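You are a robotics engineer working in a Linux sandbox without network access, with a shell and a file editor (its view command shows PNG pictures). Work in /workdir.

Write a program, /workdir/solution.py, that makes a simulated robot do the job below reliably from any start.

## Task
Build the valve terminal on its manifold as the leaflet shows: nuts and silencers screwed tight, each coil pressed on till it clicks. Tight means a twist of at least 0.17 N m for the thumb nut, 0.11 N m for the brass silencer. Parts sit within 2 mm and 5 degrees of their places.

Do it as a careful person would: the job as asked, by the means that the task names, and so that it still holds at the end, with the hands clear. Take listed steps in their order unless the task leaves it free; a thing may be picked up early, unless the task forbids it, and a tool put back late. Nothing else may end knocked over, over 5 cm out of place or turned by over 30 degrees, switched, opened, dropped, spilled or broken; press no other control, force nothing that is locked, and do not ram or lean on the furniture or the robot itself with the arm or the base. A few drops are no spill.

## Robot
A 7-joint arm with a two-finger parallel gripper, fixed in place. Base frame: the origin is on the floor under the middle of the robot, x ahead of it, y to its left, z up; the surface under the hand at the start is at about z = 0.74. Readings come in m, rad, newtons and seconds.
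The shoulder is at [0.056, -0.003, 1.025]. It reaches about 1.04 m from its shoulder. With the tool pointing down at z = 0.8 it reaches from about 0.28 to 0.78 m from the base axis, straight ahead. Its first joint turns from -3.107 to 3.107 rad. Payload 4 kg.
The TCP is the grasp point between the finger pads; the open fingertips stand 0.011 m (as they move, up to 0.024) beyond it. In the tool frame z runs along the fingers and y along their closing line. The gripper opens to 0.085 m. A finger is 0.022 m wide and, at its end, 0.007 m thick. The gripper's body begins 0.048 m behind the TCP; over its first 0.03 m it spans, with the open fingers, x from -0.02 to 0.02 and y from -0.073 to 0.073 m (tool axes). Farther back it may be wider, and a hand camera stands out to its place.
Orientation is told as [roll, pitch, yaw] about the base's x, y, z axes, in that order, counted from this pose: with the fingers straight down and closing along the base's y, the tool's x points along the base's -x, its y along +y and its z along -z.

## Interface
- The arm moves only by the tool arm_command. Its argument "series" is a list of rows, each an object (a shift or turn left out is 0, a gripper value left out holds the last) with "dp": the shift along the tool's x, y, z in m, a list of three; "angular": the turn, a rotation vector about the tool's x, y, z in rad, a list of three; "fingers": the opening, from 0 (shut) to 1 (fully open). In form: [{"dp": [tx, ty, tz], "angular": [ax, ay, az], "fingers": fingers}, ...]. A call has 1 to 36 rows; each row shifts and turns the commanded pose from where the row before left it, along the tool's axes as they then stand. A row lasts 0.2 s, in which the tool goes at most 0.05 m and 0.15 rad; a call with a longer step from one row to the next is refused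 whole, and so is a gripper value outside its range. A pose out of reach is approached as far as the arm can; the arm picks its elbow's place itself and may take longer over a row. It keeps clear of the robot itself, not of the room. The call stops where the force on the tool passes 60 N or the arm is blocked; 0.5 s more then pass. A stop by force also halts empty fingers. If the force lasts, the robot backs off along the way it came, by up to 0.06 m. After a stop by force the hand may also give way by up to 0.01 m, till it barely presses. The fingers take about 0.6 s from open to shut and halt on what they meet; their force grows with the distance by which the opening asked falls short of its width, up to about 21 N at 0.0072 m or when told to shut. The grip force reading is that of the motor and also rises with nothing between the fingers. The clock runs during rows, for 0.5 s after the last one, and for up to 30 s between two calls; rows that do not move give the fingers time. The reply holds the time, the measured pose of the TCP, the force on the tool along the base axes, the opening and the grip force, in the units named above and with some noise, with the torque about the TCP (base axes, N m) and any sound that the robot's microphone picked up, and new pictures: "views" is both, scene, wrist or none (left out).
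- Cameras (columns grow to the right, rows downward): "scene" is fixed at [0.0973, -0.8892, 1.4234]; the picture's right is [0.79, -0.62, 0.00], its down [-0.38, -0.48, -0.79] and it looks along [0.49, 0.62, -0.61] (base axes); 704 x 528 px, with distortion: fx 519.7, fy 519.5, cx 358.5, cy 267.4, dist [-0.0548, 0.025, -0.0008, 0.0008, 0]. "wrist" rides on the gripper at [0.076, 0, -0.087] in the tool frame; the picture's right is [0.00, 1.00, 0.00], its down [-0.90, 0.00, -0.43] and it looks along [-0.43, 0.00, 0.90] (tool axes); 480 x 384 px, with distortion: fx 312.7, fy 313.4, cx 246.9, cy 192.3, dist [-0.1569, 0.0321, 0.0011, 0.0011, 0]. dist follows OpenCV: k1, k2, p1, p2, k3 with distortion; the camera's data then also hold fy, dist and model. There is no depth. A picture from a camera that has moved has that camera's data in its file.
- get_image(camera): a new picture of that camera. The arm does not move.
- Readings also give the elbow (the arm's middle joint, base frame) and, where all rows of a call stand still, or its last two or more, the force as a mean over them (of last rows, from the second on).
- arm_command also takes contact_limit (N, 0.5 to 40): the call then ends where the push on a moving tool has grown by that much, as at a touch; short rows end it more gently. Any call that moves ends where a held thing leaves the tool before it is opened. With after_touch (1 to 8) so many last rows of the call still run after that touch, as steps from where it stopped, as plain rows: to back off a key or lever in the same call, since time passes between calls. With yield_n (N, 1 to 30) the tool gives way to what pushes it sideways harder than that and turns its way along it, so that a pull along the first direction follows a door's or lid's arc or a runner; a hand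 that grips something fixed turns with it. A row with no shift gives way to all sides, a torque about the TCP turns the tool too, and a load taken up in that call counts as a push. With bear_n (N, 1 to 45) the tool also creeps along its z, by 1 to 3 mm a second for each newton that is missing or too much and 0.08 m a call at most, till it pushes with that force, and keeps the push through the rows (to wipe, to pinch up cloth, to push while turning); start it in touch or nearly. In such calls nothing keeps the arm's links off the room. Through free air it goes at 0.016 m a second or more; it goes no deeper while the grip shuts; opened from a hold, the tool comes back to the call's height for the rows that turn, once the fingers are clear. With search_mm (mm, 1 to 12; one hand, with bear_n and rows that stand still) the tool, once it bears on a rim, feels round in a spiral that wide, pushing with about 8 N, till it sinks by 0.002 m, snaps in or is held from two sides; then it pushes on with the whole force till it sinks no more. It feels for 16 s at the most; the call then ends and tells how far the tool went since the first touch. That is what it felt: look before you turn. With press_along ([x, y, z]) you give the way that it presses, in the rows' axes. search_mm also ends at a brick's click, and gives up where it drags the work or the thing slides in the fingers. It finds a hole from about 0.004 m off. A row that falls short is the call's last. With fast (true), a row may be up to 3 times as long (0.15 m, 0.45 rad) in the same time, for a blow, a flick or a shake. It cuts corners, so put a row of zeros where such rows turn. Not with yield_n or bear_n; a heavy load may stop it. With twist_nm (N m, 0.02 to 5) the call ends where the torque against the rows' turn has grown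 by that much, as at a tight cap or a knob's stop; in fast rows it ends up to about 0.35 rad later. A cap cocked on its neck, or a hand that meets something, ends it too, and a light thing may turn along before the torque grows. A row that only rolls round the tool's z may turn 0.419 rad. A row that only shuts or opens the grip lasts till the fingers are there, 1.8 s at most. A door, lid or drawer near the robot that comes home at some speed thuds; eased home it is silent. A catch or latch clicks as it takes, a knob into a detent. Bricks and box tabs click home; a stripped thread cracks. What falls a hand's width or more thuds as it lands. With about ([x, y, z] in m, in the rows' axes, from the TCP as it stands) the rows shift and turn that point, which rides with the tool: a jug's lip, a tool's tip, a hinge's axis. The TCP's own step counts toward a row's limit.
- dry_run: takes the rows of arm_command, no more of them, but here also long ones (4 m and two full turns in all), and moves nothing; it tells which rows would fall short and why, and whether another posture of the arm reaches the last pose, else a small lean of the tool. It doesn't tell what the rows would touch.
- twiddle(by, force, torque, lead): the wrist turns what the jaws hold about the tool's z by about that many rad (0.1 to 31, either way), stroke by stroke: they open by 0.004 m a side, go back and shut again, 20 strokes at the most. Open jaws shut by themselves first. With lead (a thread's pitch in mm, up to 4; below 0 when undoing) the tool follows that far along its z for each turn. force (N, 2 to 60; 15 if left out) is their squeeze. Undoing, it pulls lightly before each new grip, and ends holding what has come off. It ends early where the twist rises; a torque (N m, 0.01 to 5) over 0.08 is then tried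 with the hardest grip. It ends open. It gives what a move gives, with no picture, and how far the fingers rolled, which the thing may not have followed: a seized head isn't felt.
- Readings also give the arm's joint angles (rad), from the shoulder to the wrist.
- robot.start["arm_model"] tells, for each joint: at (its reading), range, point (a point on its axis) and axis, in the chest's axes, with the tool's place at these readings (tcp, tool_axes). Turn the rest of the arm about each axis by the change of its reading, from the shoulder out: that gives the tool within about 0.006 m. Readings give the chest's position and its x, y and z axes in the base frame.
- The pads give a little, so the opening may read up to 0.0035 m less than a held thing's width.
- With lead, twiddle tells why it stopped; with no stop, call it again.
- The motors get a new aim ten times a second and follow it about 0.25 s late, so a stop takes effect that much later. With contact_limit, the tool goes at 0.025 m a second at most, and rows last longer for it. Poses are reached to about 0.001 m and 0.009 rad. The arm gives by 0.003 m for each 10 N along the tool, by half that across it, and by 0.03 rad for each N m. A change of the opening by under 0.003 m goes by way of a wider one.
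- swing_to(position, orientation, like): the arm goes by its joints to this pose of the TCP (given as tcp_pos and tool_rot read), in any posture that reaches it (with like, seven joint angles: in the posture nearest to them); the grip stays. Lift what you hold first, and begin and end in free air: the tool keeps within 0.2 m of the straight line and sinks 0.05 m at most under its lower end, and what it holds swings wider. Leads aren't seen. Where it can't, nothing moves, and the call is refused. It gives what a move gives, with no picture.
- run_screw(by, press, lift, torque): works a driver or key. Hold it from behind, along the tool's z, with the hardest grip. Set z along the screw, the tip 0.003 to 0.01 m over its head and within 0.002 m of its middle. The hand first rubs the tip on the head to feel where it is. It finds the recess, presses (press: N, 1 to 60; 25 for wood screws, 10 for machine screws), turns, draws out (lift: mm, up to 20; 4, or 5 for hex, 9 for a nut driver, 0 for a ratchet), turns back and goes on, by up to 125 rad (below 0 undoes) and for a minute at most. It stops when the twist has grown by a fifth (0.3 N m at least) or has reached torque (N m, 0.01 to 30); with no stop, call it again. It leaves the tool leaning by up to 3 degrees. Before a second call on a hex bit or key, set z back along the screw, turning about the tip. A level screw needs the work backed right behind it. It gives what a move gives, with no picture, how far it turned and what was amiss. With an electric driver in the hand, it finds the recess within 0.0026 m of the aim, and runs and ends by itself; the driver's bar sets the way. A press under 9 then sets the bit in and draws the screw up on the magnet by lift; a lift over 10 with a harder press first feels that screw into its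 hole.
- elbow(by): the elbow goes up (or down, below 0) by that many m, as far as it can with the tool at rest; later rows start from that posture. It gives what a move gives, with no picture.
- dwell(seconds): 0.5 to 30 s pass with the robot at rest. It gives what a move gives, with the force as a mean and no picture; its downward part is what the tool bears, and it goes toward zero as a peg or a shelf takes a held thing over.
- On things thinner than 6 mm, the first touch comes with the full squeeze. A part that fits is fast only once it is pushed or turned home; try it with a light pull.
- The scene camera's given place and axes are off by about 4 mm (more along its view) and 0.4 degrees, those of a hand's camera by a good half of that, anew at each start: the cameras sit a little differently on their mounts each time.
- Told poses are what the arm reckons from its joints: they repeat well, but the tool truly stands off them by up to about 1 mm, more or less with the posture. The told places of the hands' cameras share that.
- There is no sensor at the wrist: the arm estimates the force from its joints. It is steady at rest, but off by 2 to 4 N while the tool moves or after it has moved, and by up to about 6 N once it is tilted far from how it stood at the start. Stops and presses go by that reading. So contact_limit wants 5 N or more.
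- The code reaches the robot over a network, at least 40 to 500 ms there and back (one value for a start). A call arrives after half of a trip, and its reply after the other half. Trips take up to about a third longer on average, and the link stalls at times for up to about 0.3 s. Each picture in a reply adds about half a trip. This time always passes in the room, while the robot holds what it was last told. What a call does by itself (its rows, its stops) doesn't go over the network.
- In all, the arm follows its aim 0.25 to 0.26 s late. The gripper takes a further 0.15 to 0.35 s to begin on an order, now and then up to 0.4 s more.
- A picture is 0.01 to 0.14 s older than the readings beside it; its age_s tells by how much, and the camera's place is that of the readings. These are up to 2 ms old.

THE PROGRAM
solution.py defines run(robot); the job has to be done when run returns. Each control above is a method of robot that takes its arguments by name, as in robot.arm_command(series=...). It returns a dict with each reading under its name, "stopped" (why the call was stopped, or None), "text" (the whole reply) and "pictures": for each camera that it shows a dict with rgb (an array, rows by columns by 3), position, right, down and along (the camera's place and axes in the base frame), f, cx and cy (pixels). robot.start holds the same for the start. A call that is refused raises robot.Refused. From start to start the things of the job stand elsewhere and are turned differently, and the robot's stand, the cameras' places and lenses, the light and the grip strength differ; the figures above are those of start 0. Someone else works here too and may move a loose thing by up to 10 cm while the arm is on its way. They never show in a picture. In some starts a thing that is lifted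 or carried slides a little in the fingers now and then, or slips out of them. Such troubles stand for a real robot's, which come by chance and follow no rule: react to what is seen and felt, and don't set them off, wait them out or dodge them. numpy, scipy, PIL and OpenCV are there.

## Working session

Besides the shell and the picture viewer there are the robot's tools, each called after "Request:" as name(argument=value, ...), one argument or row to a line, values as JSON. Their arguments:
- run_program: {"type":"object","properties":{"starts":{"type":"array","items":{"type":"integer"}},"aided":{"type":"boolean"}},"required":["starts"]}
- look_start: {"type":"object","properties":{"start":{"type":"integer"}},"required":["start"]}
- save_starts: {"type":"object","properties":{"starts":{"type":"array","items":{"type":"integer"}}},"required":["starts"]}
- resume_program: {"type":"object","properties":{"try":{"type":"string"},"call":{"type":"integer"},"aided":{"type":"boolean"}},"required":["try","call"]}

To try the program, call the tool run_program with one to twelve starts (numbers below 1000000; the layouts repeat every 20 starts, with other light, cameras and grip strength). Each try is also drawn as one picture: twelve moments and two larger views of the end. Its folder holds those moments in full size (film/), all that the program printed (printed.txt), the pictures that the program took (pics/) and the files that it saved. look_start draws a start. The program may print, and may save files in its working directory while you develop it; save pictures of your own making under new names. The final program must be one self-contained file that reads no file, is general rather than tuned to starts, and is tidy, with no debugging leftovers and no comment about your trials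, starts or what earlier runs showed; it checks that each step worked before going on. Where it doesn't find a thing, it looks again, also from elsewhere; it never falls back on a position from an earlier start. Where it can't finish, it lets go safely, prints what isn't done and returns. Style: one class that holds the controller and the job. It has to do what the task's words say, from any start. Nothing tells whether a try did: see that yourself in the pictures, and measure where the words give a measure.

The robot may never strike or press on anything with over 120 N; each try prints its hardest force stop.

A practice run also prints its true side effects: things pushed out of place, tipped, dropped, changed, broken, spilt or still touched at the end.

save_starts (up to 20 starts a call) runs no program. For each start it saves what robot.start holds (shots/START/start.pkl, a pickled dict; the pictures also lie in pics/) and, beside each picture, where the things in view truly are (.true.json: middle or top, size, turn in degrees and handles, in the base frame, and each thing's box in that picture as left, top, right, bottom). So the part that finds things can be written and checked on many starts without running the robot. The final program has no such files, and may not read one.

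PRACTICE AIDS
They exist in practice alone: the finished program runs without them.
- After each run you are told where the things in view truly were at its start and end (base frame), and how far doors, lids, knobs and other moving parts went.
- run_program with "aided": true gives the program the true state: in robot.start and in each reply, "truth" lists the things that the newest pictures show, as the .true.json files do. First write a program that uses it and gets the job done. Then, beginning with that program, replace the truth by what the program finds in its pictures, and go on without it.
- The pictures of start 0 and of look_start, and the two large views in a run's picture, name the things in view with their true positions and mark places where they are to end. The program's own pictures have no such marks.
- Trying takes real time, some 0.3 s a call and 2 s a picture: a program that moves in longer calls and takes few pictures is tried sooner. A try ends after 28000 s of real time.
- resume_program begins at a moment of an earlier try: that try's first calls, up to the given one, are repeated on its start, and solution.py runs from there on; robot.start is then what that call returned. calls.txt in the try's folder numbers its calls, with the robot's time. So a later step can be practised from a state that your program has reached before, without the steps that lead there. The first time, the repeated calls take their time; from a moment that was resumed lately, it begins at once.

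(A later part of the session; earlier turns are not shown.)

```bash
cd /workdir; cat src/1_head.py
```

```text
"""Builds the pneumatic valve terminal on its manifold, in the order of the leaflet.

The wrist camera is calibrated on the manifold's hole pattern.  Parts are found by fitting
their shapes to the pictures, gripped where a model of the hand clears everything around
them, measured again in the fingers and fed onto their seats by touch.  A part that lies,
stands on its head or is only reached with a leaning hand is first stood on a free spot.

Lengths are in millimetres and angles in radians; a pose is a 4 x 4 matrix.
"""
from contextlib import suppress
from functools import lru_cache
from itertools import product
from types import SimpleNamespace as Record

import cv2
import numpy as np
from numpy.linalg import inv, norm
from scipy.optimize import least_squares
from scipy.spatial.transform import Rotation

X, Y, Z = np.eye(3)
PI = np.pi


# ---------------------------------------------------------------------------- geometry

def shift(x=0.0, y=0.0, z=0.0):
    pose = np.eye(4)
    pose[:3, 3] = x, y, z
    return pose


def turn(rotation_vector):
    pose = np.eye(4)
    pose[:3, :3] = cv2.Rodrigues(np.array(rotation_vector, float))[0]
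    return pose


def rotation_of(pose):
    return Rotation.from_matrix(pose[:3, :3]).as_rotvec()


def angle_between(a, b):
    return np.arctan2(norm(np.cross(a, b)), a @ b)


def turn_onto(a, b):
    """The shortest rotation vector that takes the direction a to b."""
    return unit(np.cross(a, b)) * angle_between(a, b)


def turn_about(point, rotation_vector):
    return shift(*point) @ turn(rotation_vector) @ shift(*-point)


def moved_to(pose, position):
    pose = pose.copy()
    pose[:3, 3] = position
    return pose


def apply(pose, points):
    return np.asarray(points, float) @ pose[:3, :3].T + pose[:3, 3]


def unit(vectors):
    return vectors / np.maximum(norm(vectors, axis=-1, keepdims=True), 1e-12)


def wrap(angle):
    return (angle + PI) % (2 * PI) - PI


def ramp(value, low, high):
    return np.clip((value - low) / (high - low), 0, 1)


def packed(values):
    """A map of values from -1 to 1, as bytes."""
    return np.uint8(np.clip(values, -1, 1) * 127 + 128.5)


def unpacked(image):
    return (image - np.float32(128)) / 127 if image.dtype == np.uint8 else image


def box(x, y, z, colour=None, rounded=False):
    """A solid block; each extent is a (from, to) pair, or one number for both ways."""
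    low, high = np.array([sorted(e) if np.ndim(e) else (-e, e) for e in (x, y, z)], float).T
    return Record(pose=shift(*(low + high) / 2), half=(high - low) / 2, colour=colour,
                  rounded=rounded)


def rod(radius, z, colour=None, x=0.0, y=0.0):
    """A solid upright cylinder."""
    return box((x - radius, x + radius), (y - radius, y + radius), z, colour, rounded=True)


def spot(radius, z, colour=None, x=0.0):
    """A hole's mouth or a round mark on a level face."""
    return rod(radius, (z - 0.02, z + 0.02), colour, x)


def placed(pose, solids):
    return [Record(**{**vars(s), "pose": pose @ s.pose}) for s in solids]


def distance(solids, points, far=60.0):
    """Signed distance from each point to the nearest solid, at most `far`."""
    flat = points.reshape(-1, 3)
    nearest = np.full(len(flat), far)
    low, high = flat.min(0) - far, flat.max(0) + far
    for s in solids:
        centre, axes = s.pose[:3, 3], s.pose[:3, :3]
        extent = np.abs(axes) @ s.half
        if (centre + extent < low).any() or (centre - extent > high).any():
            continue
        x, y, z = np.abs(axes.T @ (flat - centre).T)
        if s.rounded:
            side = np.hypot(x, y) - s.half[0]
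        else:
            side = _outside(x - s.half[0], y - s.half[1])
        nearest = np.minimum(nearest, _outside(side, z - s.half[2]))
    return nearest.reshape(points.shape[:-1])


def _outside(a, b):
    return np.where((a > 0) & (b > 0), np.sqrt(a * a + b * b), np.maximum(a, b))


def trace(solids, eye, points):
    """At what share of the way to each point the ray from the eye meets a solid, and which."""
    shares, indices = np.full(len(points), np.inf), np.full(len(points), -1)
    rays = points - eye
    for index, s in enumerate(solids):
        origin = (eye - s.pose[:3, 3]) @ s.pose[:3, :3]
        ray = s.pose[:3, :3].T @ rays.T + 1e-9
        middle, spread = -origin[:, None] / ray, s.half[:, None] / np.abs(ray)
        if s.rounded:
            square = ray[0] ** 2 + ray[1] ** 2
            middle[:2] = -(origin[:2] @ ray[:2]) / square
            inside = middle[0] ** 2 - (origin[:2] @ origin[:2] - s.half[0] ** 2) / square
            spread[:2] = np.sqrt(np.maximum(inside, 0))
        enters, leaves = (middle - spread).max(0), (middle + spread).min(0)
        hit = (enters < leaves) & (enters > 0) & (enters < shares)
        shares[hit], indices[hit] = enters[hit], index
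    return shares, indices


def edges(solids, eye, spacing):
    """Points along the solids' edges and outlines as seen from the eye, with the edges' ways."""
    points, ways = [], []
    for s in solids:
        half, lines = s.half + 0.01, []
        if s.rounded:
            angles = np.linspace(0, 2 * PI, max(14, int(6 * half[0] / spacing)), endpoint=False)
            ring = np.c_[np.cos(angles), np.sin(angles), 0 * angles]
            for z in (-half[2], half[2]) if half[2] > 0.5 else (half[2] * np.sign(
                    (eye - s.pose[:3, 3]) @ s.pose[:3, 2]),):
                points.append(apply(s.pose, ring * half + z * Z))
                ways.append(ring[:, [1, 0, 2]] * (-1, 1, 1) @ s.pose[:3, :3].T)
            x, y, _ = (eye - s.pose[:3, 3]) @ s.pose[:3, :3]
            spread = np.arccos(min(half[0] / max(np.hypot(x, y), 1e-6), 1))
            lines = [(np.array([np.cos(a), np.sin(a), 0]), 2)
                     for a in np.arctan2(y, x) + np.array([spread, -spread])]
        else:
            lines = [(np.roll((0, a, b), k), k) for k in range(3) for a in (-1, 1) for b in (-1, 1)]
        for middle, k in lines:
            count = min(int(2 * half[k] / spacing), 24)
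            ticks = (2 * np.arange(count) + 1 - count) / max(count, 1)
            points.append(apply(s.pose, (middle + np.outer(ticks, np.eye(3)[k])) * half))
            ways.append(np.broadcast_to(s.pose[:3, k], (count, 3)))
    return np.concatenate(points), np.concatenate(ways)


def skin(solids, spacing):
    """Points spread over the surfaces of the solids."""
    points = []
    for s in solids:
        ticks = [np.linspace(-1, 1, int(2 * h / spacing) + 2) for h in s.half]
        grid = np.stack(np.meshgrid(*ticks), -1).reshape(-1, 3)
        grid = grid[np.abs(grid).max(1) == 1]
        if s.rounded:
            grid[:, :2] = unit(grid[:, :2]) * np.abs(grid[:, :2]).max(1, keepdims=True)
        points.append(apply(s.pose, grid * s.half))
    return np.concatenate(points)


# ---------------------------------------------------------------------------- the robot

DOWN = turn(PI * Y)
SHOULDER = np.array([60.0, 0.0, 1025.0])
UPPER_ARM, FOREARM, HAND_LENGTH = 420.8, 314.3, 309.5
NEAREST, REACH = 285.0, 724.0
HOME = np.array([440.0, 0.0, 1050.0])
FULLY_OPEN = 85.0
CAMERA_AT = np.array([76.0, 0.0, -87.0])
CAMERA_SIGHT = unit(np.array([-0.31, 0.0, 0.95]))
HOVER, RELEASE = 45.0, 8
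GIVE = 0.33  # how far the arm gives for each newton along the tool
ROW_SHIFT, ROW_TURN, ROW_ROLL, ROWS_PER_CALL = 46.0, 0.145, 0.41, 36


def fingertip(opening):
    """How far the fingertips stand beyond the TCP."""
    return np.sqrt(57.15 ** 2 - (opening / 2 - 5.5) ** 2) - 32.4


def finger_solids(opening):
    pad, tip = opening / 2, fingertip(opening)
    solids = []
    for side in (-1, 1):
        solids += [box(11, (side * pad, side * (pad + 7)), (tip - 38, tip)),
                   box(8, (side * (pad + 7), side * (pad + 13.5)), (tip - 38, tip - 6.5)),
                   box(14, (side * pad, side * (pad + 20)), (tip - 45, tip - 38)),
                   box(18, (side * pad, side * (pad + 33)), (tip - 56, tip - 45)),
                   box(20, (0, side * min(pad + 43, 74)), (-50, tip - 56))]
    return solids


HAND_BODY = [box(20, 74, (-100, -50)), rod(40, (-200, -100)), rod(48, (-350, -200)),
             box((-57, -30), 22, (-121, -83)), box((37, 100), 16, (-125, -82)),
             box((37, 81), 50, (-168, -136))]
BODY_POINTS = skin(HAND_BODY, 14)


@lru_cache(maxsize=None)
def finger_points(opening, spacing):
    return skin(finger_solids(min(opening, FULLY_OPEN)), spacing)


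# ---------------------------------------------------------------------------- the parts
# A part's frame lies in the middle of its foot, with z up and x along its length.

HOLE_ROW = (-23, -11, 0, 11, 23)


def block_shape(colour):
    return [box(31.8, 10.85, (0, 26), colour)] + [spot(2.75, 0, "hole", x) for x in HOLE_ROW]


def valve_shape(colour):
    return block_shape(colour) + [rod(3.6, (26, 46), x=19), spot(3, 26, "yellow", -26)]


SHAPES = {
    "seal plate": [box(31.9, 10.9, (0, 4), "green")]
    + [spot(2.8, z, x=x) for x in HOLE_ROW for z in (0, 4)],
    "blue valve": valve_shape("blue"),
    "red valve": valve_shape("red"),
    "blanking block": block_shape("dark"),
    "clamp bar": [box(120.8, 8.85, (0, 8), "yellow")]
    + [spot(3.5, z, x=x) for x in (-110, 110) for z in (0, 8)],
    "thumb nut": [rod(11.8, (6, 18), "knurl"), rod(6.8, (0, 6)),
                  spot(3.1, 18, "hole"), spot(3.3, 0, "hole")],
    "solenoid coil": [rod(10.7, (0, 14.5), "dark"), rod(10.8, (14.5, 20), "yellow"),
                      rod(10.65, (20, 27), "dark"), rod(4.1, (27, 31))],
    "brass silencer": [rod(9.85, (17, 39.5), "brown"), rod(10.3, (7.5, 17)), rod(5, (0, 7.5)),
                       rod(8, (30, 42), "brown")],
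}
NEEDED = {"seal plate": 5, "clamp bar": 1, "blue valve": 2, "red valve": 2, "brass silencer": 2,
          "solenoid coil": 4, "blanking block": 1, "thumb nut": 2}
FLAT_PARTS = ("seal plate", "clamp bar")
GOOD_MATCH = 0.68
FAIR_MATCH = {kind: 0.6 if kind == "thumb nut" else 0.5 for kind in NEEDED}
SKINS = {kind: skin(shape, 4.0) for kind, shape in SHAPES.items()}
MIDDLES = {kind: (points.min(0) + points.max(0)) / 2 for kind, points in SKINS.items()}
# The middle of what catches the eye in a picture of each part.
MARKS = {**MIDDLES, "brass silencer": 29 * Z, "blue valve": 14 * Z, "red valve": 14 * Z}

# Each colour as log(red / green) + j log(blue / green) against the bench, with its spread of hue.
HUES = {"green": (-0.73 - 0.5j, 0.3), "blue": (-0.42 + 0.53j, 0.35), "red": (0.95 - 0.1j, 0.3),
        "yellow": (0.15 - 0.85j, 0.16), "brown": (0.32 - 0.48j, 0.13)}

# Patches on and around a nut's side: weight, radius, and offsets across and along from its head.
KNURL_PATCHES = ((0.75, 12, np.linspace(-11, 11, 12), (-4, -2, 0, 2, 4)),
                 (0.35, 6.8, (-4, -2, 0, 2, 4), (-8.5, -9.5, -10.5)),
                 (-0.35, 6.8, (-4, -2, 0, 2, 4), (8.5, 9.5, 10.5)),
                 (-0.3, 0, (-10.5, 10.5), (-11, -9.5, 9.5, 11)),
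                 (-0.45, 0, (-16.5, -15, 15, 16.5), (-4, 0, 4)))


def is_round(kind):
    return SHAPES[kind][0].rounded


def middle_of(part):
    return apply(part.pose, MIDDLES[part.kind])


def spun(attitude, count, span=2 * PI):
    """An attitude, turned about the vertical in even steps."""
    return [turn(k * span / count * Z) @ attitude for k in range(count)]


def rest_attitudes(kind):
    """The ways in which a part is mostly found."""
    if is_round(kind):
        return [np.eye(4), DOWN] + spun(turn(PI / 2 * Y), 16) + spun(turn(PI / 4 * Y), 10)
    if "valve" in kind:
        return spun(np.eye(4), 24)
    return spun(np.eye(4), 48 if kind == "clamp bar" else 12, PI)


def fallen_attitudes(kind):
    """The further ways in which a part may lie or lean after a fall."""
    if is_round(kind):
        tilts = ((1, 0, 6), (3, 0, 14), (5, 0, 14), (6, 0, 10), (7, 0, 6))
    elif kind == "clamp bar":
        tilts = ((0.4, 0, 96), (0, 2, 96))
    else:
        tilts = [(pitch, roll, 8 if pitch == 4 else 18) for pitch in range(5)
                 for roll in ((-1, 0, 1, 2), (0, 1, 2), (0, 2))[(pitch == 0) + 2 * (pitch == 4)]]
    return [attitude for pitch, roll, count in tilts
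            for attitude in spun(turn(pitch * PI / 8 * Y) @ turn(roll * PI / 4 * X), count)]


def look_alikes(part):
    """Other poses in which the part's main body would take about the same room."""
    if part.kind in FLAT_PARTS:
        turns = []
    elif is_round(part.kind):
        turns = [DOWN]
    else:
        turns = [turn(a * PI * Z) @ turn(b * PI / 2 * X)
                 for a in range(1 + ("valve" in part.kind)) for b in range(4)][1:]
    heights = {"thumb nut": (9, 12), "solenoid coil": (13.5,), "brass silencer": (25,)}
    return [part.pose @ shift(z=z) @ t @ shift(z=-z)
            for t in turns for z in heights.get(part.kind, (13,))]


def twins(kind, pose):
    """The poses that can't be told from this one."""
    if "valve" in kind:
        return [pose]
    if not is_round(kind):
        return [pose, pose @ turn(PI * Z)]
    first = np.arctan2(pose[2, 1], pose[2, 0])
    return [pose @ turn((first + k * PI / 12) * Z) for k in range(24)]


def list_grips(width, spins, centre, asides, depths, steepest, cost=0.0, flat=False, waist=None):
    """Tool poses in a part's frame, the fingertips aside of and past a centre (x, z).

    `asides` and `depths` stand in the order of preference, and `steepest` counts steps of
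    15 degrees.  A round part must have enough of its `waist` (from, to) between the pads.
    """
    grips = []
    for spin, (i, aside), (k, depth), pitch in product(
            spins, enumerate(asides), enumerate(depths), np.arange(-steepest, steepest + 1) * PI / 12):
        slant = turn(pitch * Y) @ shift(aside) if waist else shift(aside) @ turn(pitch * Y)
        tips = (shift(centre[0], 0, centre[1]) @ turn(spin * PI * Z) @ DOWN @ slant
                @ shift(z=depth - flat * 11 * abs(np.tan(pitch))))
        price = cost + (0.4 + 0.5 * flat) * ((i + 1) // 2) + 0.3 * k + (2 + 4 * flat) * abs(pitch)
        if waist:
            x, _, z = apply(inv(tips), np.arange(waist[0] + 0.5, waist[1])[:, None] * Z).T
            contact = np.sum((np.abs(x) < 10.5) & (z < -0.5))
            price += 3 * ramp(contact, 11, 5) if contact >= 5 else np.inf
        final = pitch == aside == 0 if waist else abs(pitch) < 0.55 and centre[0] == 0
        if price < np.inf:
            grips.append(Record(pose=tips @ shift(z=-fingertip(width)), width=width, cost=price,
                                anchor=apply(tips, (0, 0, -3)), final=final))
    return grips


def block_grips(ways_round):
    return (list_grips(64, (0.5, -0.5)[:ways_round], (0, 13), [0], (2, -2, -6), 9)
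            + list_grips(22, (0, 1)[:ways_round], (0, 13), (0, -15, 15), (2, -3, -6), 8, 0.6))


def rescue_grips(kind, height, asides, depths):
    """Grips from foot to top, only good for getting a part that lies out of a tight place."""
    frame = shift(z=height / 2) @ turn(PI / 2 * X)
    spins, steepest = ([0], 0) if is_round(kind) else ((0, 1), 12)
    grips = list_grips(height, spins, (0, 0), asides, depths, steepest)
    grips = [Record(pose=frame @ grip.pose, width=height, anchor=apply(frame, grip.anchor),
                    cost=5 + grip.cost % 0.52, final=False) for grip in grips]
    return [grip for grip in grips
            if distance(SHAPES[kind], apply(grip.pose, finger_points(height + 4, 4))).min() > 1]


VALVE_GRIPS = (block_grips(2) + list_grips(8, np.arange(16) / 8, (19, 36), [0], [0], 4, 3.0)
               + rescue_grips("red valve", 26, (-8, 8), [2]))
GRIPS = {
    "seal plate": list_grips(22, [0], (0, 4), (0, -14, 14), [3.6], 3, flat=True)
    + list_grips(64, [0.5], (0, 4), [0], [3.6], 3, 3.0, flat=True)
    + rescue_grips("seal plate", 4, [0], [-2]),
    "clamp bar": list_grips(18, [0], (0, 8), (22, 0, 42, -22, -42), [7.5], 2, flat=True)
    + rescue_grips("clamp bar", 8, [0], [-1]),
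    "blue valve": VALVE_GRIPS, "red valve": VALVE_GRIPS,
    "blanking block": block_grips(1) + rescue_grips("blanking block", 26, (0, -15, 15), [2]),
    "thumb nut": list_grips(24, [0], (0, 12), (0, -6, 6), (5, 2.5, 0, -2.5), 9, waist=(6, 18))
    + rescue_grips("thumb nut", 18, (0, -4, 4), (6, 2)),
    "solenoid coil": list_grips(22, [0], (0, 14), (0, -6, 6), (1, 4, -3), 9, waist=(0, 27))
    + rescue_grips("solenoid coil", 31, (0, -4, 4), (6, 2)),
    "brass silencer": list_grips(20, [0], (0, 27), (0, -6, 6), (2, -1, -4), 9, waist=(17, 42))
    + rescue_grips("brass silencer", 42, (0, -4, 4), (6, 2)),
}

# Ways to come onto a part: how much wider than it the fingers stand, by what angle they stand
# askew, so that they turn it as they shut, and what that costs.
APPROACHES = ((18, 0, 0.0), (12, 0, 0.3), (7, 0, 0.9), (21, 0.25, 2.0), (21, -0.25, 2.0),
              (40, 0.5, 3.5), (40, -0.5, 3.5))


# ---------------------------------------------------------------------------- the station
# The station's frame lies in the middle of the manifold's top face, with x towards the
# fittings at its back and y towards valve place 1.

TABLE_HEIGHT = 740.0
TABLE, BOARD = -34.0, -26.0
RESTS = {"seal plate": -18.0, "clamp bar": -16.0}
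PLACES = (76, 38, 0, -38, -76)
VALVE_ORDER = ("blue valve", "red valve", "blanking block", "blue valve", "red valve")
AIR_HOLES = np.array([(x, y, 0.0) for y in PLACES for x in (-11, 0, 11)])
STUDS = ((-10, -110), (-10, 110))
PORTS = ((18, 148), (18, -148))
MANIFOLD = ([box(57, 178, (TABLE - 20, BOARD), "ground"), box(38, 130, (BOARD, 0)),
             box(38, (130, 166), (BOARD, 0), "dark"), box(38, (-166, -130), (BOARD, 0), "dark"),
             box((38, 56), 90, (-21, -9), "blue")]
            + [box((x - 2.5, x + 2.5), (y - 2.5, y + 2.5), (0, 12))
               for y in PLACES for x in (-23, 23)]
            + [rod(4, (BOARD, BOARD + 1), x=x, y=y) for x in (-48, 48) for y in (-170, 170)]
            + [rod(3.5, (0, 48), x=x, y=y) for x, y in STUDS])
SURVEY = ((-170, 0), (-170, 190), (-170, 380), (20, 400), (200, 350), (60, 210), (60, -200),
          (210, -330), (20, -380), (-170, -380), (-170, -190))

# How high over its seat a part meets what guides it, and how high it rests once it is guided.
LEAD_IN = {"seal plate": (12, 0.8), "blue valve": (8, 0), "red valve": (8, 0),
           "blanking block": (8, 0), "clamp bar": (18, 0), "thumb nut": (9.5, 5.6),
           "solenoid coil": (20, 1.5), "brass silencer": (7, 3.3)}

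# Where a part is tried around its seat: twice in the middle, then in two rings.
PROBES = [(0, 0)] * 2 + [(radius * np.cos(k * PI / 3), radius * np.sin(k * PI / 3))
                         for radius in (1.3, 2.4) for k in np.array((0, 3, 1, 4, 2, 5)) + (radius > 2) / 2]

# For each threaded part: its width, how high over its foot the fingertips turn it, and the
# twist (N m) that it has to bear.
THREADS = {"thumb nut": Record(width=24, tips=5, twist=0.17),
           "brass silencer": Record(width=20, tips=29, twist=0.11)}
PITCH, STROKE = 1.0, 5.6
NEIGHBOURS = [box((-110, 170), (-900, -470), (TABLE, 0), "mixed"),
              box((70, 170), (-900, -480), (TABLE, 90), "mixed")]

# The leaflet in its own frame, the rack in that of its seal plates and the board in the bar's.
LEAFLET_POSE = shift(205, 0, TABLE) @ turn(0.524 * Y)
LEAFLET = ([box((-5, 10), 214, (0, 305), "mixed")]
           + placed(turn(-0.524 * Y), [box((0, 160), 214, (0, 3), "mixed")]))
RACK = [box(40, 106, (-16, -8), "dark"), box(17, 104, (-8, -0.5))]
FITTINGS_BOARD = ([box(125, (-158, 22), (-38, -10), "ground")]
                  + [box((x - 4, x + 4), 17, (-10, -0.5)) for x in (-70, 70)]
                  + [rod(10, (-10, -2), x=x, y=-77) for x in (-80, -35)])
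```

```bash
cd /workdir; cat src/2_arm.py
```

```text
class Unfinished(Exception):
    """The job can't go on."""


class ValveTerminalJob:
    """The arm's controller, its eyes and the assembly job."""

    def __init__(self, robot):
        self.robot = robot
        self.clicked = False
        self._note(robot.start)
        self.aim = self.tool.copy()
        self.mount = np.eye(4)
        self.white = None
        self.station = None
        self.fixtures = {}
        self.parts = []
        self.held = None
        self.doubts = []

    # ------------------------------------------------------------------------ moving

    def _note(self, reply):
        self.reply = reply
        attitude = turn(Rotation.from_euler("xyz", reply["tool_rot"]).as_rotvec()) @ DOWN
        self.tool = moved_to(attitude, 1000 * np.array(reply["tcp_pos"]))
        self.opening = float(np.clip(1000 * reply["width"], 0, FULLY_OPEN))
        self.clicked |= any(line.startswith("heard") and ("snap" in line or "click" in line)
                            for line in reply["text"].splitlines())
        return reply

    def _follow(self, poses, opening=None, **options):
        """Sends one row for each pose; False if the arm was stopped or fell short."""
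        for first in range(0, len(poses), ROWS_PER_CALL):
            rows = []
            for pose in poses[first:first + ROWS_PER_CALL]:
                step = inv(self.aim) @ pose
                rows.append({"dp": (step[:3, 3] / 1000).tolist(),
                             "angular": rotation_of(step).tolist()})
                self.aim = pose
            if opening is not None:
                rows[0]["fingers"] = opening / FULLY_OPEN
            stopped = self._note(self.robot.arm_command(series=rows, **options))["stopped"]
            lag = inv(self.aim) @ self.tool
            if stopped or norm(lag[:3, 3]) > 15 or norm(rotation_of(lag)) > 0.15:
                self.aim = self.tool.copy()
                return False
        if norm(self.reply["contact_force"]) < 4:
            gain = 1.0 if norm(lag[:3, 3]) > 3 or norm(rotation_of(lag)) > 0.02 else 0.4
            self.aim = self.aim @ shift(*gain * lag[:3, 3]) @ turn(gain * rotation_of(lag))
        return True

    @staticmethod
    def _wrist(tool):
        """The wrist's distance from the shoulder and its three angles, with the elbow up."""
        wrist = apply(tool, -HAND_LENGTH * Z) - SHOULDER
        span = norm(wrist)
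        along = wrist / span
        above = unit(Z - along * along[2])
        forward = min((span ** 2 + UPPER_ARM ** 2 - FOREARM ** 2) / (2 * span), UPPER_ARM)
        elbow = forward * along + np.sqrt(UPPER_ARM ** 2 - forward ** 2) * above
        forearm = unit(wrist - elbow)
        hinge = unit(np.cross(forearm, tool[:3, 2]))
        return Record(span=span, swivel=angle_between(hinge, np.cross(Z, along)),
                      bend=angle_between(forearm, tool[:3, 2]),
                      roll=np.arctan2(hinge @ tool[:3, 0], -hinge @ tool[:3, 1]))

    def _reaches(self, tool):
        wrist = self._wrist(tool)
        return (NEAREST <= wrist.span <= REACH and wrist.swivel < 1.8 and 0.28 < wrist.bend < 1.98
                and abs(wrist.roll) < 2.85)

    @staticmethod
    def _within_reach(tool):
        """The pose, moved level towards the robot or away from it as the arm's length asks."""
        wrist = apply(tool, -HAND_LENGTH * Z) - SHOULDER
        limits = np.sqrt(np.maximum(np.array([NEAREST, REACH]) ** 2 - wrist[2] ** 2, 0))
        return shift(*np.clip(norm(wrist[:2]), *limits) * unit(wrist[:2]) - wrist[:2]) @ tool

    @staticmethod
    def _lean_and_yaw(tool):
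        lean = turn_onto(-Z, tool[:3, 2])
        level = turn(-lean) @ tool
        return lean, np.arctan2(-level[0, 1], level[1, 1])

    def _line(self, start, goal, stride=ROW_SHIFT):
        """Poses along a straight line, turning the way round that the wrist's roll allows."""
        (lean0, yaw0), (lean1, yaw1) = self._lean_and_yaw(start), self._lean_and_yaw(goal)
        travel = goal[:3, 3] - start[:3, 3]

        def between(share, spin):
            attitude = turn(lean0 + share * (lean1 - lean0)) @ turn((yaw0 + share * spin) * Z)
            return moved_to(attitude @ DOWN, start[:3, 3] + share * travel)

        spin = wrap(yaw1 - yaw0)
        if abs(spin) > 0.05 or norm(travel[:2]) > 20:
            rolls = [self._wrist(between(s, spin)).roll for s in np.linspace(0, 1, 9)]
            roll = np.unwrap([self.reply["joint angles"][6]] + rolls)[-1]
            spin -= roll - wrap(roll)
        count = int(max(norm(travel) / stride, (abs(spin) + norm(lean1 - lean0)) / ROW_TURN)) + 1
        return [between(k / count, spin) for k in range(1, count + 1)]

    def _slide(self, goal, stride=ROW_SHIFT, **options):
        return self._follow(self._line(self.aim, goal, stride), **options)

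    def _settle(self, goal):
        """Goes slowly to a pose nearby, and corrects what the arm falls short by."""
        self._slide(goal, 5.0)
        for _ in range(2):
            if norm(self.tool[:2, 3] - goal[:2, 3]) > 0.35:
                self._slide(goal)

    def _roll(self, angle, pitch=0.0, stride=ROW_ROLL, **options):
        """Turns the tool about its z, and follows a thread of this pitch."""
        count = int(abs(angle) / stride) + 1
        return self._follow([self.aim @ turn(a * Z) @ shift(z=pitch * a / (2 * PI))
                             for a in np.linspace(0, angle, count + 1)[1:]], **options)

    def _grip(self, opening):
        self._note(self.robot.arm_command(series=[{"fingers": min(opening / FULLY_OPEN, 1.0)}]))

    def _obstacles(self, without=None):
        solids = [s for group in self.fixtures.values() for s in group]
        for part in self.parts:
            if part is not without and part is not self.held:
                solids += placed(part.pose, SHAPES[part.kind])
        return solids

    def _route(self, goal, opening):
        """Rows to a pose: straight if that is free, else over the top, else round the front."""
        points = np.vstack([finger_points(round(max(self.opening, opening or 0)), 11), BODY_POINTS])
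        if self.held:
            points = np.vstack([points, skin(placed(self.held.grip, SHAPES[self.held.kind]), 11)])
        solids = self._obstacles()

        def room(pose):
            return distance(solids, apply(pose, points), 15.0).min()

        def is_free(pose):
            wrist = self._wrist(pose)
            return wrist.bend >= least_bend and wrist.swivel < 1.9 and room(pose) >= least_room

        def raised(pose, height, back=0.0, upright=False):
            if upright:
                pose = moved_to(turn(-self._lean_and_yaw(pose)[0]) @ pose, pose[:3, 3])
            rise = max(TABLE_HEIGHT + height - pose[2, 3], 0)
            return self._within_reach(shift(*-back * unit(pose[:2, 3]), rise) @ pose)

        least_room = min(14.0, room(self.aim) - 0.5, room(goal) - 0.5)
        least_bend = min(0.45, self._wrist(self.aim).bend - 0.03, self._wrist(goal).bend - 0.03)
        routes = [[goal]]
        for height, *middle in ((90,), (90, 0, True), (165, 0, True), (165, 100, True),
                                (220, 200, True)):
            routes.append([raised(self.aim, height), raised(self.aim, height, *middle),
                           raised(goal, height, *middle), raised(goal, height), goal])
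        for corners in routes:
            poses = [self.aim]
            for corner in corners:
                if norm(corner - poses[-1]) > 1e-6 or corner is goal:
                    poses += [self._within_reach(p) for p in self._line(poses[-1], corner, 42)]
            if all(map(is_free, poses[1:-1] + [(a + b) / 2 for a, b in zip(poses, poses[1:])])):
                break
        path = [poses[0]]
        for pose in poses[1:]:
            far = norm(pose[:3, 3] - path[-1][:3, 3]) > ROW_SHIFT
            path += self._line(path[-1], pose) if far else [pose]
        return path[1:]

    def _travel(self, goal, opening=None):
        """Goes to a pose through free air, in the arm's usual posture; False if it can't."""
        for attempt in range(2):
            if attempt:
                if self.held and not self._still_held():
                    return False
                self._go_home()
            arrived = self._follow(self._route(goal, opening), opening)
            _, _, elbow_swing, _, _, wrist_bend, _ = self.reply["joint angles"]
            if arrived and wrist_bend > 0:
                if abs(elbow_swing) > 0.6 and abs(self._wrist(self.tool).roll) < 2.6:
                    self._note(self.robot.elbow(by=0.3))
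                return True
        return False

    def _go_home(self):
        """Lifts the hand clear and swings it to the bench's front, elbow up and wrist mid-way."""
        self.aim = self.tool.copy()
        self._follow([self._within_reach(shift(z=rise) @ self.tool)
                      for rise in np.arange(0, max(HOME[2] - self.tool[2, 3], 1), 25.0)])
        bearing = float(np.arctan2(self.tool[1, 3], self.tool[0, 3]))
        with suppress(self.robot.Refused):
            self._note(self.robot.swing_to(
                position=(apply(turn(bearing * Z), HOME) / 1000).tolist(),
                orientation=[0, 0, wrap(bearing + PI)], like=[bearing, 0.3, 0, 1.5, 0, 1.3, 0]))
        self.aim = self.tool.copy()

    # ------------------------------------------------------------------------ seeing

    def _view(self, picture, on_wrist=True):
        told = np.eye(4)
        u, _, v = np.linalg.svd(np.array([picture[k] for k in ("right", "down", "along")]).T)
        told[:3, :3], told[:3, 3] = u @ v, 1000 * np.array(picture["position"])
        lens = np.array([[picture["f"], 0, picture["cx"]],
                         [0, picture.get("fy", picture["f"]), picture["cy"]], [0, 0, 1]])
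        return Record(rgb=np.asarray(picture["rgb"]), told=told, lens=lens, tool=self.tool,
                      pose=told @ self.mount if on_wrist else told, opening=self.opening,
                      dist=np.array(picture.get("dist", np.zeros(5)), float), on_wrist=on_wrist)

    def _snap(self):
        """A wrist picture with the arm at rest."""
        self._note(self.robot.dwell(seconds=0.5))
        view = self._view(self.robot.get_image(camera="wrist")["pictures"]["wrist"])
        if self.white is not None:
            self._prepare(view)
        return view

    @staticmethod
    def _project(view, points, pose=None):
        pose = view.pose if pose is None else pose
        local = (points - pose[:3, 3]) @ pose[:3, :3]
        x, y = np.moveaxis(local[..., :2] / np.maximum(local[..., 2:], 1.0), -1, 0)
        r2 = np.minimum(x * x + y * y, 2.0)
        k1, k2, p1, p2, k3 = view.dist
        radial = 1 + r2 * (k1 + r2 * (k2 + r2 * k3))
        bent = np.stack([x * (radial + 2 * p1 * y + 2 * p2 * x) + p2 * r2,
                         y * (radial + 2 * p2 * x + 2 * p1 * y) + p1 * r2], -1)
        return np.clip(bent * np.diag(view.lens)[:2] + view.lens[:2, 2], -3000, 3000)

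    @staticmethod
    def _at_height(view, pixels, height):
        """Where the rays through the pixels meet a level plane."""
        flat = cv2.undistortPoints(np.array(pixels, float).reshape(-1, 1, 2), view.lens, view.dist)
        rays = np.c_[flat[:, 0], np.ones(len(flat))] @ view.pose[:3, :3].T
        return view.pose[:3, 3] + rays * (height - view.pose[2, 3]) / np.minimum(rays[:, 2:], -0.05)

    def _look(self, target, span, unlike=(), yaws=None, leans=(0.0, 0.3, 0.55, 0.8)):
        """Looks at a point from about `span` away, from another side than the views `unlike`."""
        outwards = unit(np.r_[target[:2] - SHOULDER[:2], 0])
        roll_now = self.reply["joint angles"][6]
        solids, points = self._obstacles(), np.vstack([finger_points(FULLY_OPEN, 11), BODY_POINTS])
        if yaws is None:
            yaws = self._lean_and_yaw(self.aim)[1] + np.arange(16) * PI / 8
        options = []
        for yaw in yaws:
            for lean in leans:
                attitude = turn(lean * np.cross(outwards, Z)) @ turn(yaw * Z) @ DOWN
                sight = apply(attitude, CAMERA_SIGHT)
                alike = max([sight @ unit(target - v.pose[:3, 3]) for v in unlike], default=0)
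                for extra in (0, 30, 70):
                    eye = target - (span + extra) * sight
                    tool = moved_to(attitude, eye - apply(attitude, CAMERA_AT))
                    if self._reaches(tool):
                        wrist = self._wrist(tool)
                        cost = (0.4 * abs(wrist.roll - roll_now) + 2 * ramp(wrist.bend, 0.6, 0.3)
                                + lean + extra / 50 + 4 * (1 + sight[2]) + 3 * ramp(alike, 0.87, 1))
                        options.append((cost, tool, eye))
        options.sort(key=lambda option: option[0])
        around = target + 13 * np.array([X, -X, Y, -Y])
        exposed = around[distance(solids, around) > 0]
        best = None
        for cost, tool, eye in options:
            if best and cost > best[0]:
                break
            if distance(solids, apply(tool, points), 15.0).min() < 15:
                continue
            if len(exposed):
                rays = exposed[:, None] + np.linspace(0.08, 0.9, 40)[:, None] * (eye - exposed)[:, None]
                cost += 3 * np.mean(distance(solids, rays, 1.0).min(1) < 0)
            if not best or cost < best[0]:
                best = cost, tool
        if not best:
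            return None
        self._travel(best[1], FULLY_OPEN)
        return self._snap()

    # ------------------------------------------------------------------------ the manifold

    @staticmethod
    def _dark_dots(view):
        """Centres of small round dark spots on a bright ground."""
        grey = cv2.cvtColor(view.rgb, cv2.COLOR_RGB2GRAY).astype(np.float32)
        disc = cv2.getStructuringElement(cv2.MORPH_ELLIPSE, (19, 19))
        ground = cv2.morphologyEx(grey, cv2.MORPH_CLOSE, disc)
        depth = 1 - grey / np.maximum(ground, 1)
        mask = (depth > 0.5) & (ground > 0.45 * np.median(grey))
        _, labels, stats, _ = cv2.connectedComponentsWithStats(mask.astype(np.uint8))
        dots = []
        for label, (_, _, w, h, area) in enumerate(stats):
            if 5 <= area <= 200 and area > 0.55 * w * h and max(w, h) <= 2 * min(w, h):
                rows, cols = np.nonzero(cv2.dilate((labels == label).astype(np.uint8), None))
                weights = ramp(depth[rows, cols], 0.15, 0.7)
                dots.append(np.average(np.c_[cols, rows], axis=0, weights=weights))
        return np.array(dots).reshape(-1, 2)

    def _match_manifold(self, view):
        """The station's pose from the pattern of air holes and the two ports, or None."""
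        dots = self._dark_dots(view)
        if len(dots) < 10:
            return None
        dots = self._at_height(view, dots, TABLE_HEIGHT - TABLE)
        grey = cv2.GaussianBlur(view.rgb.mean(2).astype(np.float32), (0, 0), 1.5)
        ports = np.array([(side * x, y, 0) for side in (1, -1) for x, y in PORTS])
        best = 9.0, None
        for a, b in np.argwhere(np.abs(norm(dots[:, None] - dots, axis=2) - 152) < 5):
            across = dots[a] - dots[b]
            pose = shift(*(dots[a] + dots[b]) / 2) @ turn(np.arctan2(-across[0], across[1]) * Z)
            misses = norm(apply(pose, AIR_HOLES)[:, None] - dots, axis=2).min(1)
            shade = self._sample(grey, self._project(view, apply(pose, ports))) + 1
            score = np.exp(-(misses / 2.5) ** 2).sum() + 2 * np.clip(
                np.log(shade[2:] / shade[:2]), -0.7, 0.7).sum()
            if score > best[0]:
                best = score, pose
        return best[1]

    @staticmethod
    def _sample(image, pixels):
        grid = pixels.reshape(len(pixels), -1, 2).astype(np.float32)
        values = cv2.remap(image, grid, None, cv2.INTER_LINEAR, borderMode=cv2.BORDER_REPLICATE)
        return unpacked(values).reshape(pixels.shape[:-1] + image.shape[2:])

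    def _calibrate(self, views):
        """Fits the station's pose and the camera's true mount; tells the holes' mean miss."""
        dots = [self._dark_dots(view) for view in views]

        def poses(p):
            return shift(*p[:3]) @ turn(p[3] * Z), shift(*p[4:7]) @ turn(p[7:])

        def predicted(p):
            station, mount = poses(p)
            return [self._project(v, apply(station, AIR_HOLES), v.told @ mount) for v in views]

        p = np.r_[self.station[:3, 3], rotation_of(self.station)[2],
                  self.mount[:3, 3], rotation_of(self.mount)]
        for gate in (12.0, 5.0, 2.5):
            matches = []
            for holes, found in zip(predicted(p), dots):
                offsets = np.r_[found, [(-99, -99)]][None] - holes[:, None]
                trials = offsets.reshape(-1, 2)
                trials = np.r_[[(0, 0)], trials[norm(trials, axis=1) < gate]]
                misses = norm(offsets[None] - trials[:, None, None], axis=3)
                misses = misses[np.minimum(misses.min(2), 3).sum(1).argmin()]
                seen = misses.min(1) < 2.5
                matches.append((seen, found[misses.argmin(1)[seen]]))

            def residuals(p):
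                errors = [(holes[seen] - found).ravel()
                          for holes, (seen, found) in zip(predicted(p), matches)]
                priors = np.r_[(p[2] - TABLE_HEIGHT + TABLE) / 1.0, p[4:7] / 3, p[7:] / 0.004]
                return np.concatenate(errors + [priors])

            fit = least_squares(residuals, p, loss="soft_l1", x_scale="jac")
            p = fit.x
        self.station, self.mount = poses(p)
        for view in views:
            view.pose = view.told @ self.mount
        return np.sqrt(np.mean(fit.fun[:-7] ** 2)) if len(fit.fun) > 7 + 16 * len(views) else np.inf

    def _station_hints(self):
        """Where to look for the manifold: by the green seal plates, then all along the bench."""
        view = self._view(self.robot.start["pictures"]["scene"], on_wrist=False)
        rgb = view.rgb / np.median(view.rgb, axis=(0, 1))
        rows, cols = np.nonzero(rgb[..., 1] > 1.4 * rgb[..., [0, 2]].max(2) + 0.05)
        hints = []
        if len(rows):
            green = self._at_height(view, np.c_[cols, rows][::len(rows) // 600 + 1], TABLE_HEIGHT + 20)
            close = norm(green[:, None] - green, axis=2) < 110
            rack = green[close[close.sum(1).argmax()]].mean(0)
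            hints.append(rack - 120 * unit(np.r_[rack[:2], 0]))
        return hints + [np.array([560 * np.cos(a), 560 * np.sin(a), TABLE_HEIGHT])
                        for a in (0, 0.4, -0.4, 0.8, -0.8, 1.2, -1.2)]

    def _find_station(self):
        """Finds the manifold and calibrates the camera on it; gives the views that this took."""
        for hint in self._station_hints():
            yaw = np.arctan2(hint[1], hint[0]) + PI
            first = self._look(hint, 350, yaws=yaw + np.array([PI / 2, -PI / 2]))
            self.station = first and self._match_manifold(first)
            if self.station is None:
                continue
            self.fixtures = {"table": [box(2000, 2000, (0, TABLE_HEIGHT), "ground")],
                             "manifold": placed(self.station, MANIFOLD),
                             "neighbours": placed(self.station, NEIGHBOURS),
                             "leaflet": placed(self.station @ shift(-15) @ LEAFLET_POSE,
                                               [box((0, 90), 310, (0, 310))])}
            side = np.sign(self.reply["joint angles"][6])
            views = [first] + [self._look(self.station[:3, 3], 200, leans=(0.0, 0.2),
                                          yaws=yaw + side * spin * PI * np.array([1, 0.8]))
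                               for spin in (0.5, 0.0, -0.5)]
            views = [view for view in views if view]
            if len(views) > 2 and self._calibrate(views) < 0.8:
                self.fixtures["manifold"] = placed(self.station, MANIFOLD)
                self.fixtures["table"] = [box(2000, 2000, (0, self.station[2, 3] + TABLE), "ground")]
                self.white = np.median([view.rgb[::8, ::8] for view in views], axis=(0, 1, 2))
                for view in views:
                    self._prepare(view)
                return views
            self.mount = np.eye(4)
        raise Unfinished("the manifold wasn't found")
```

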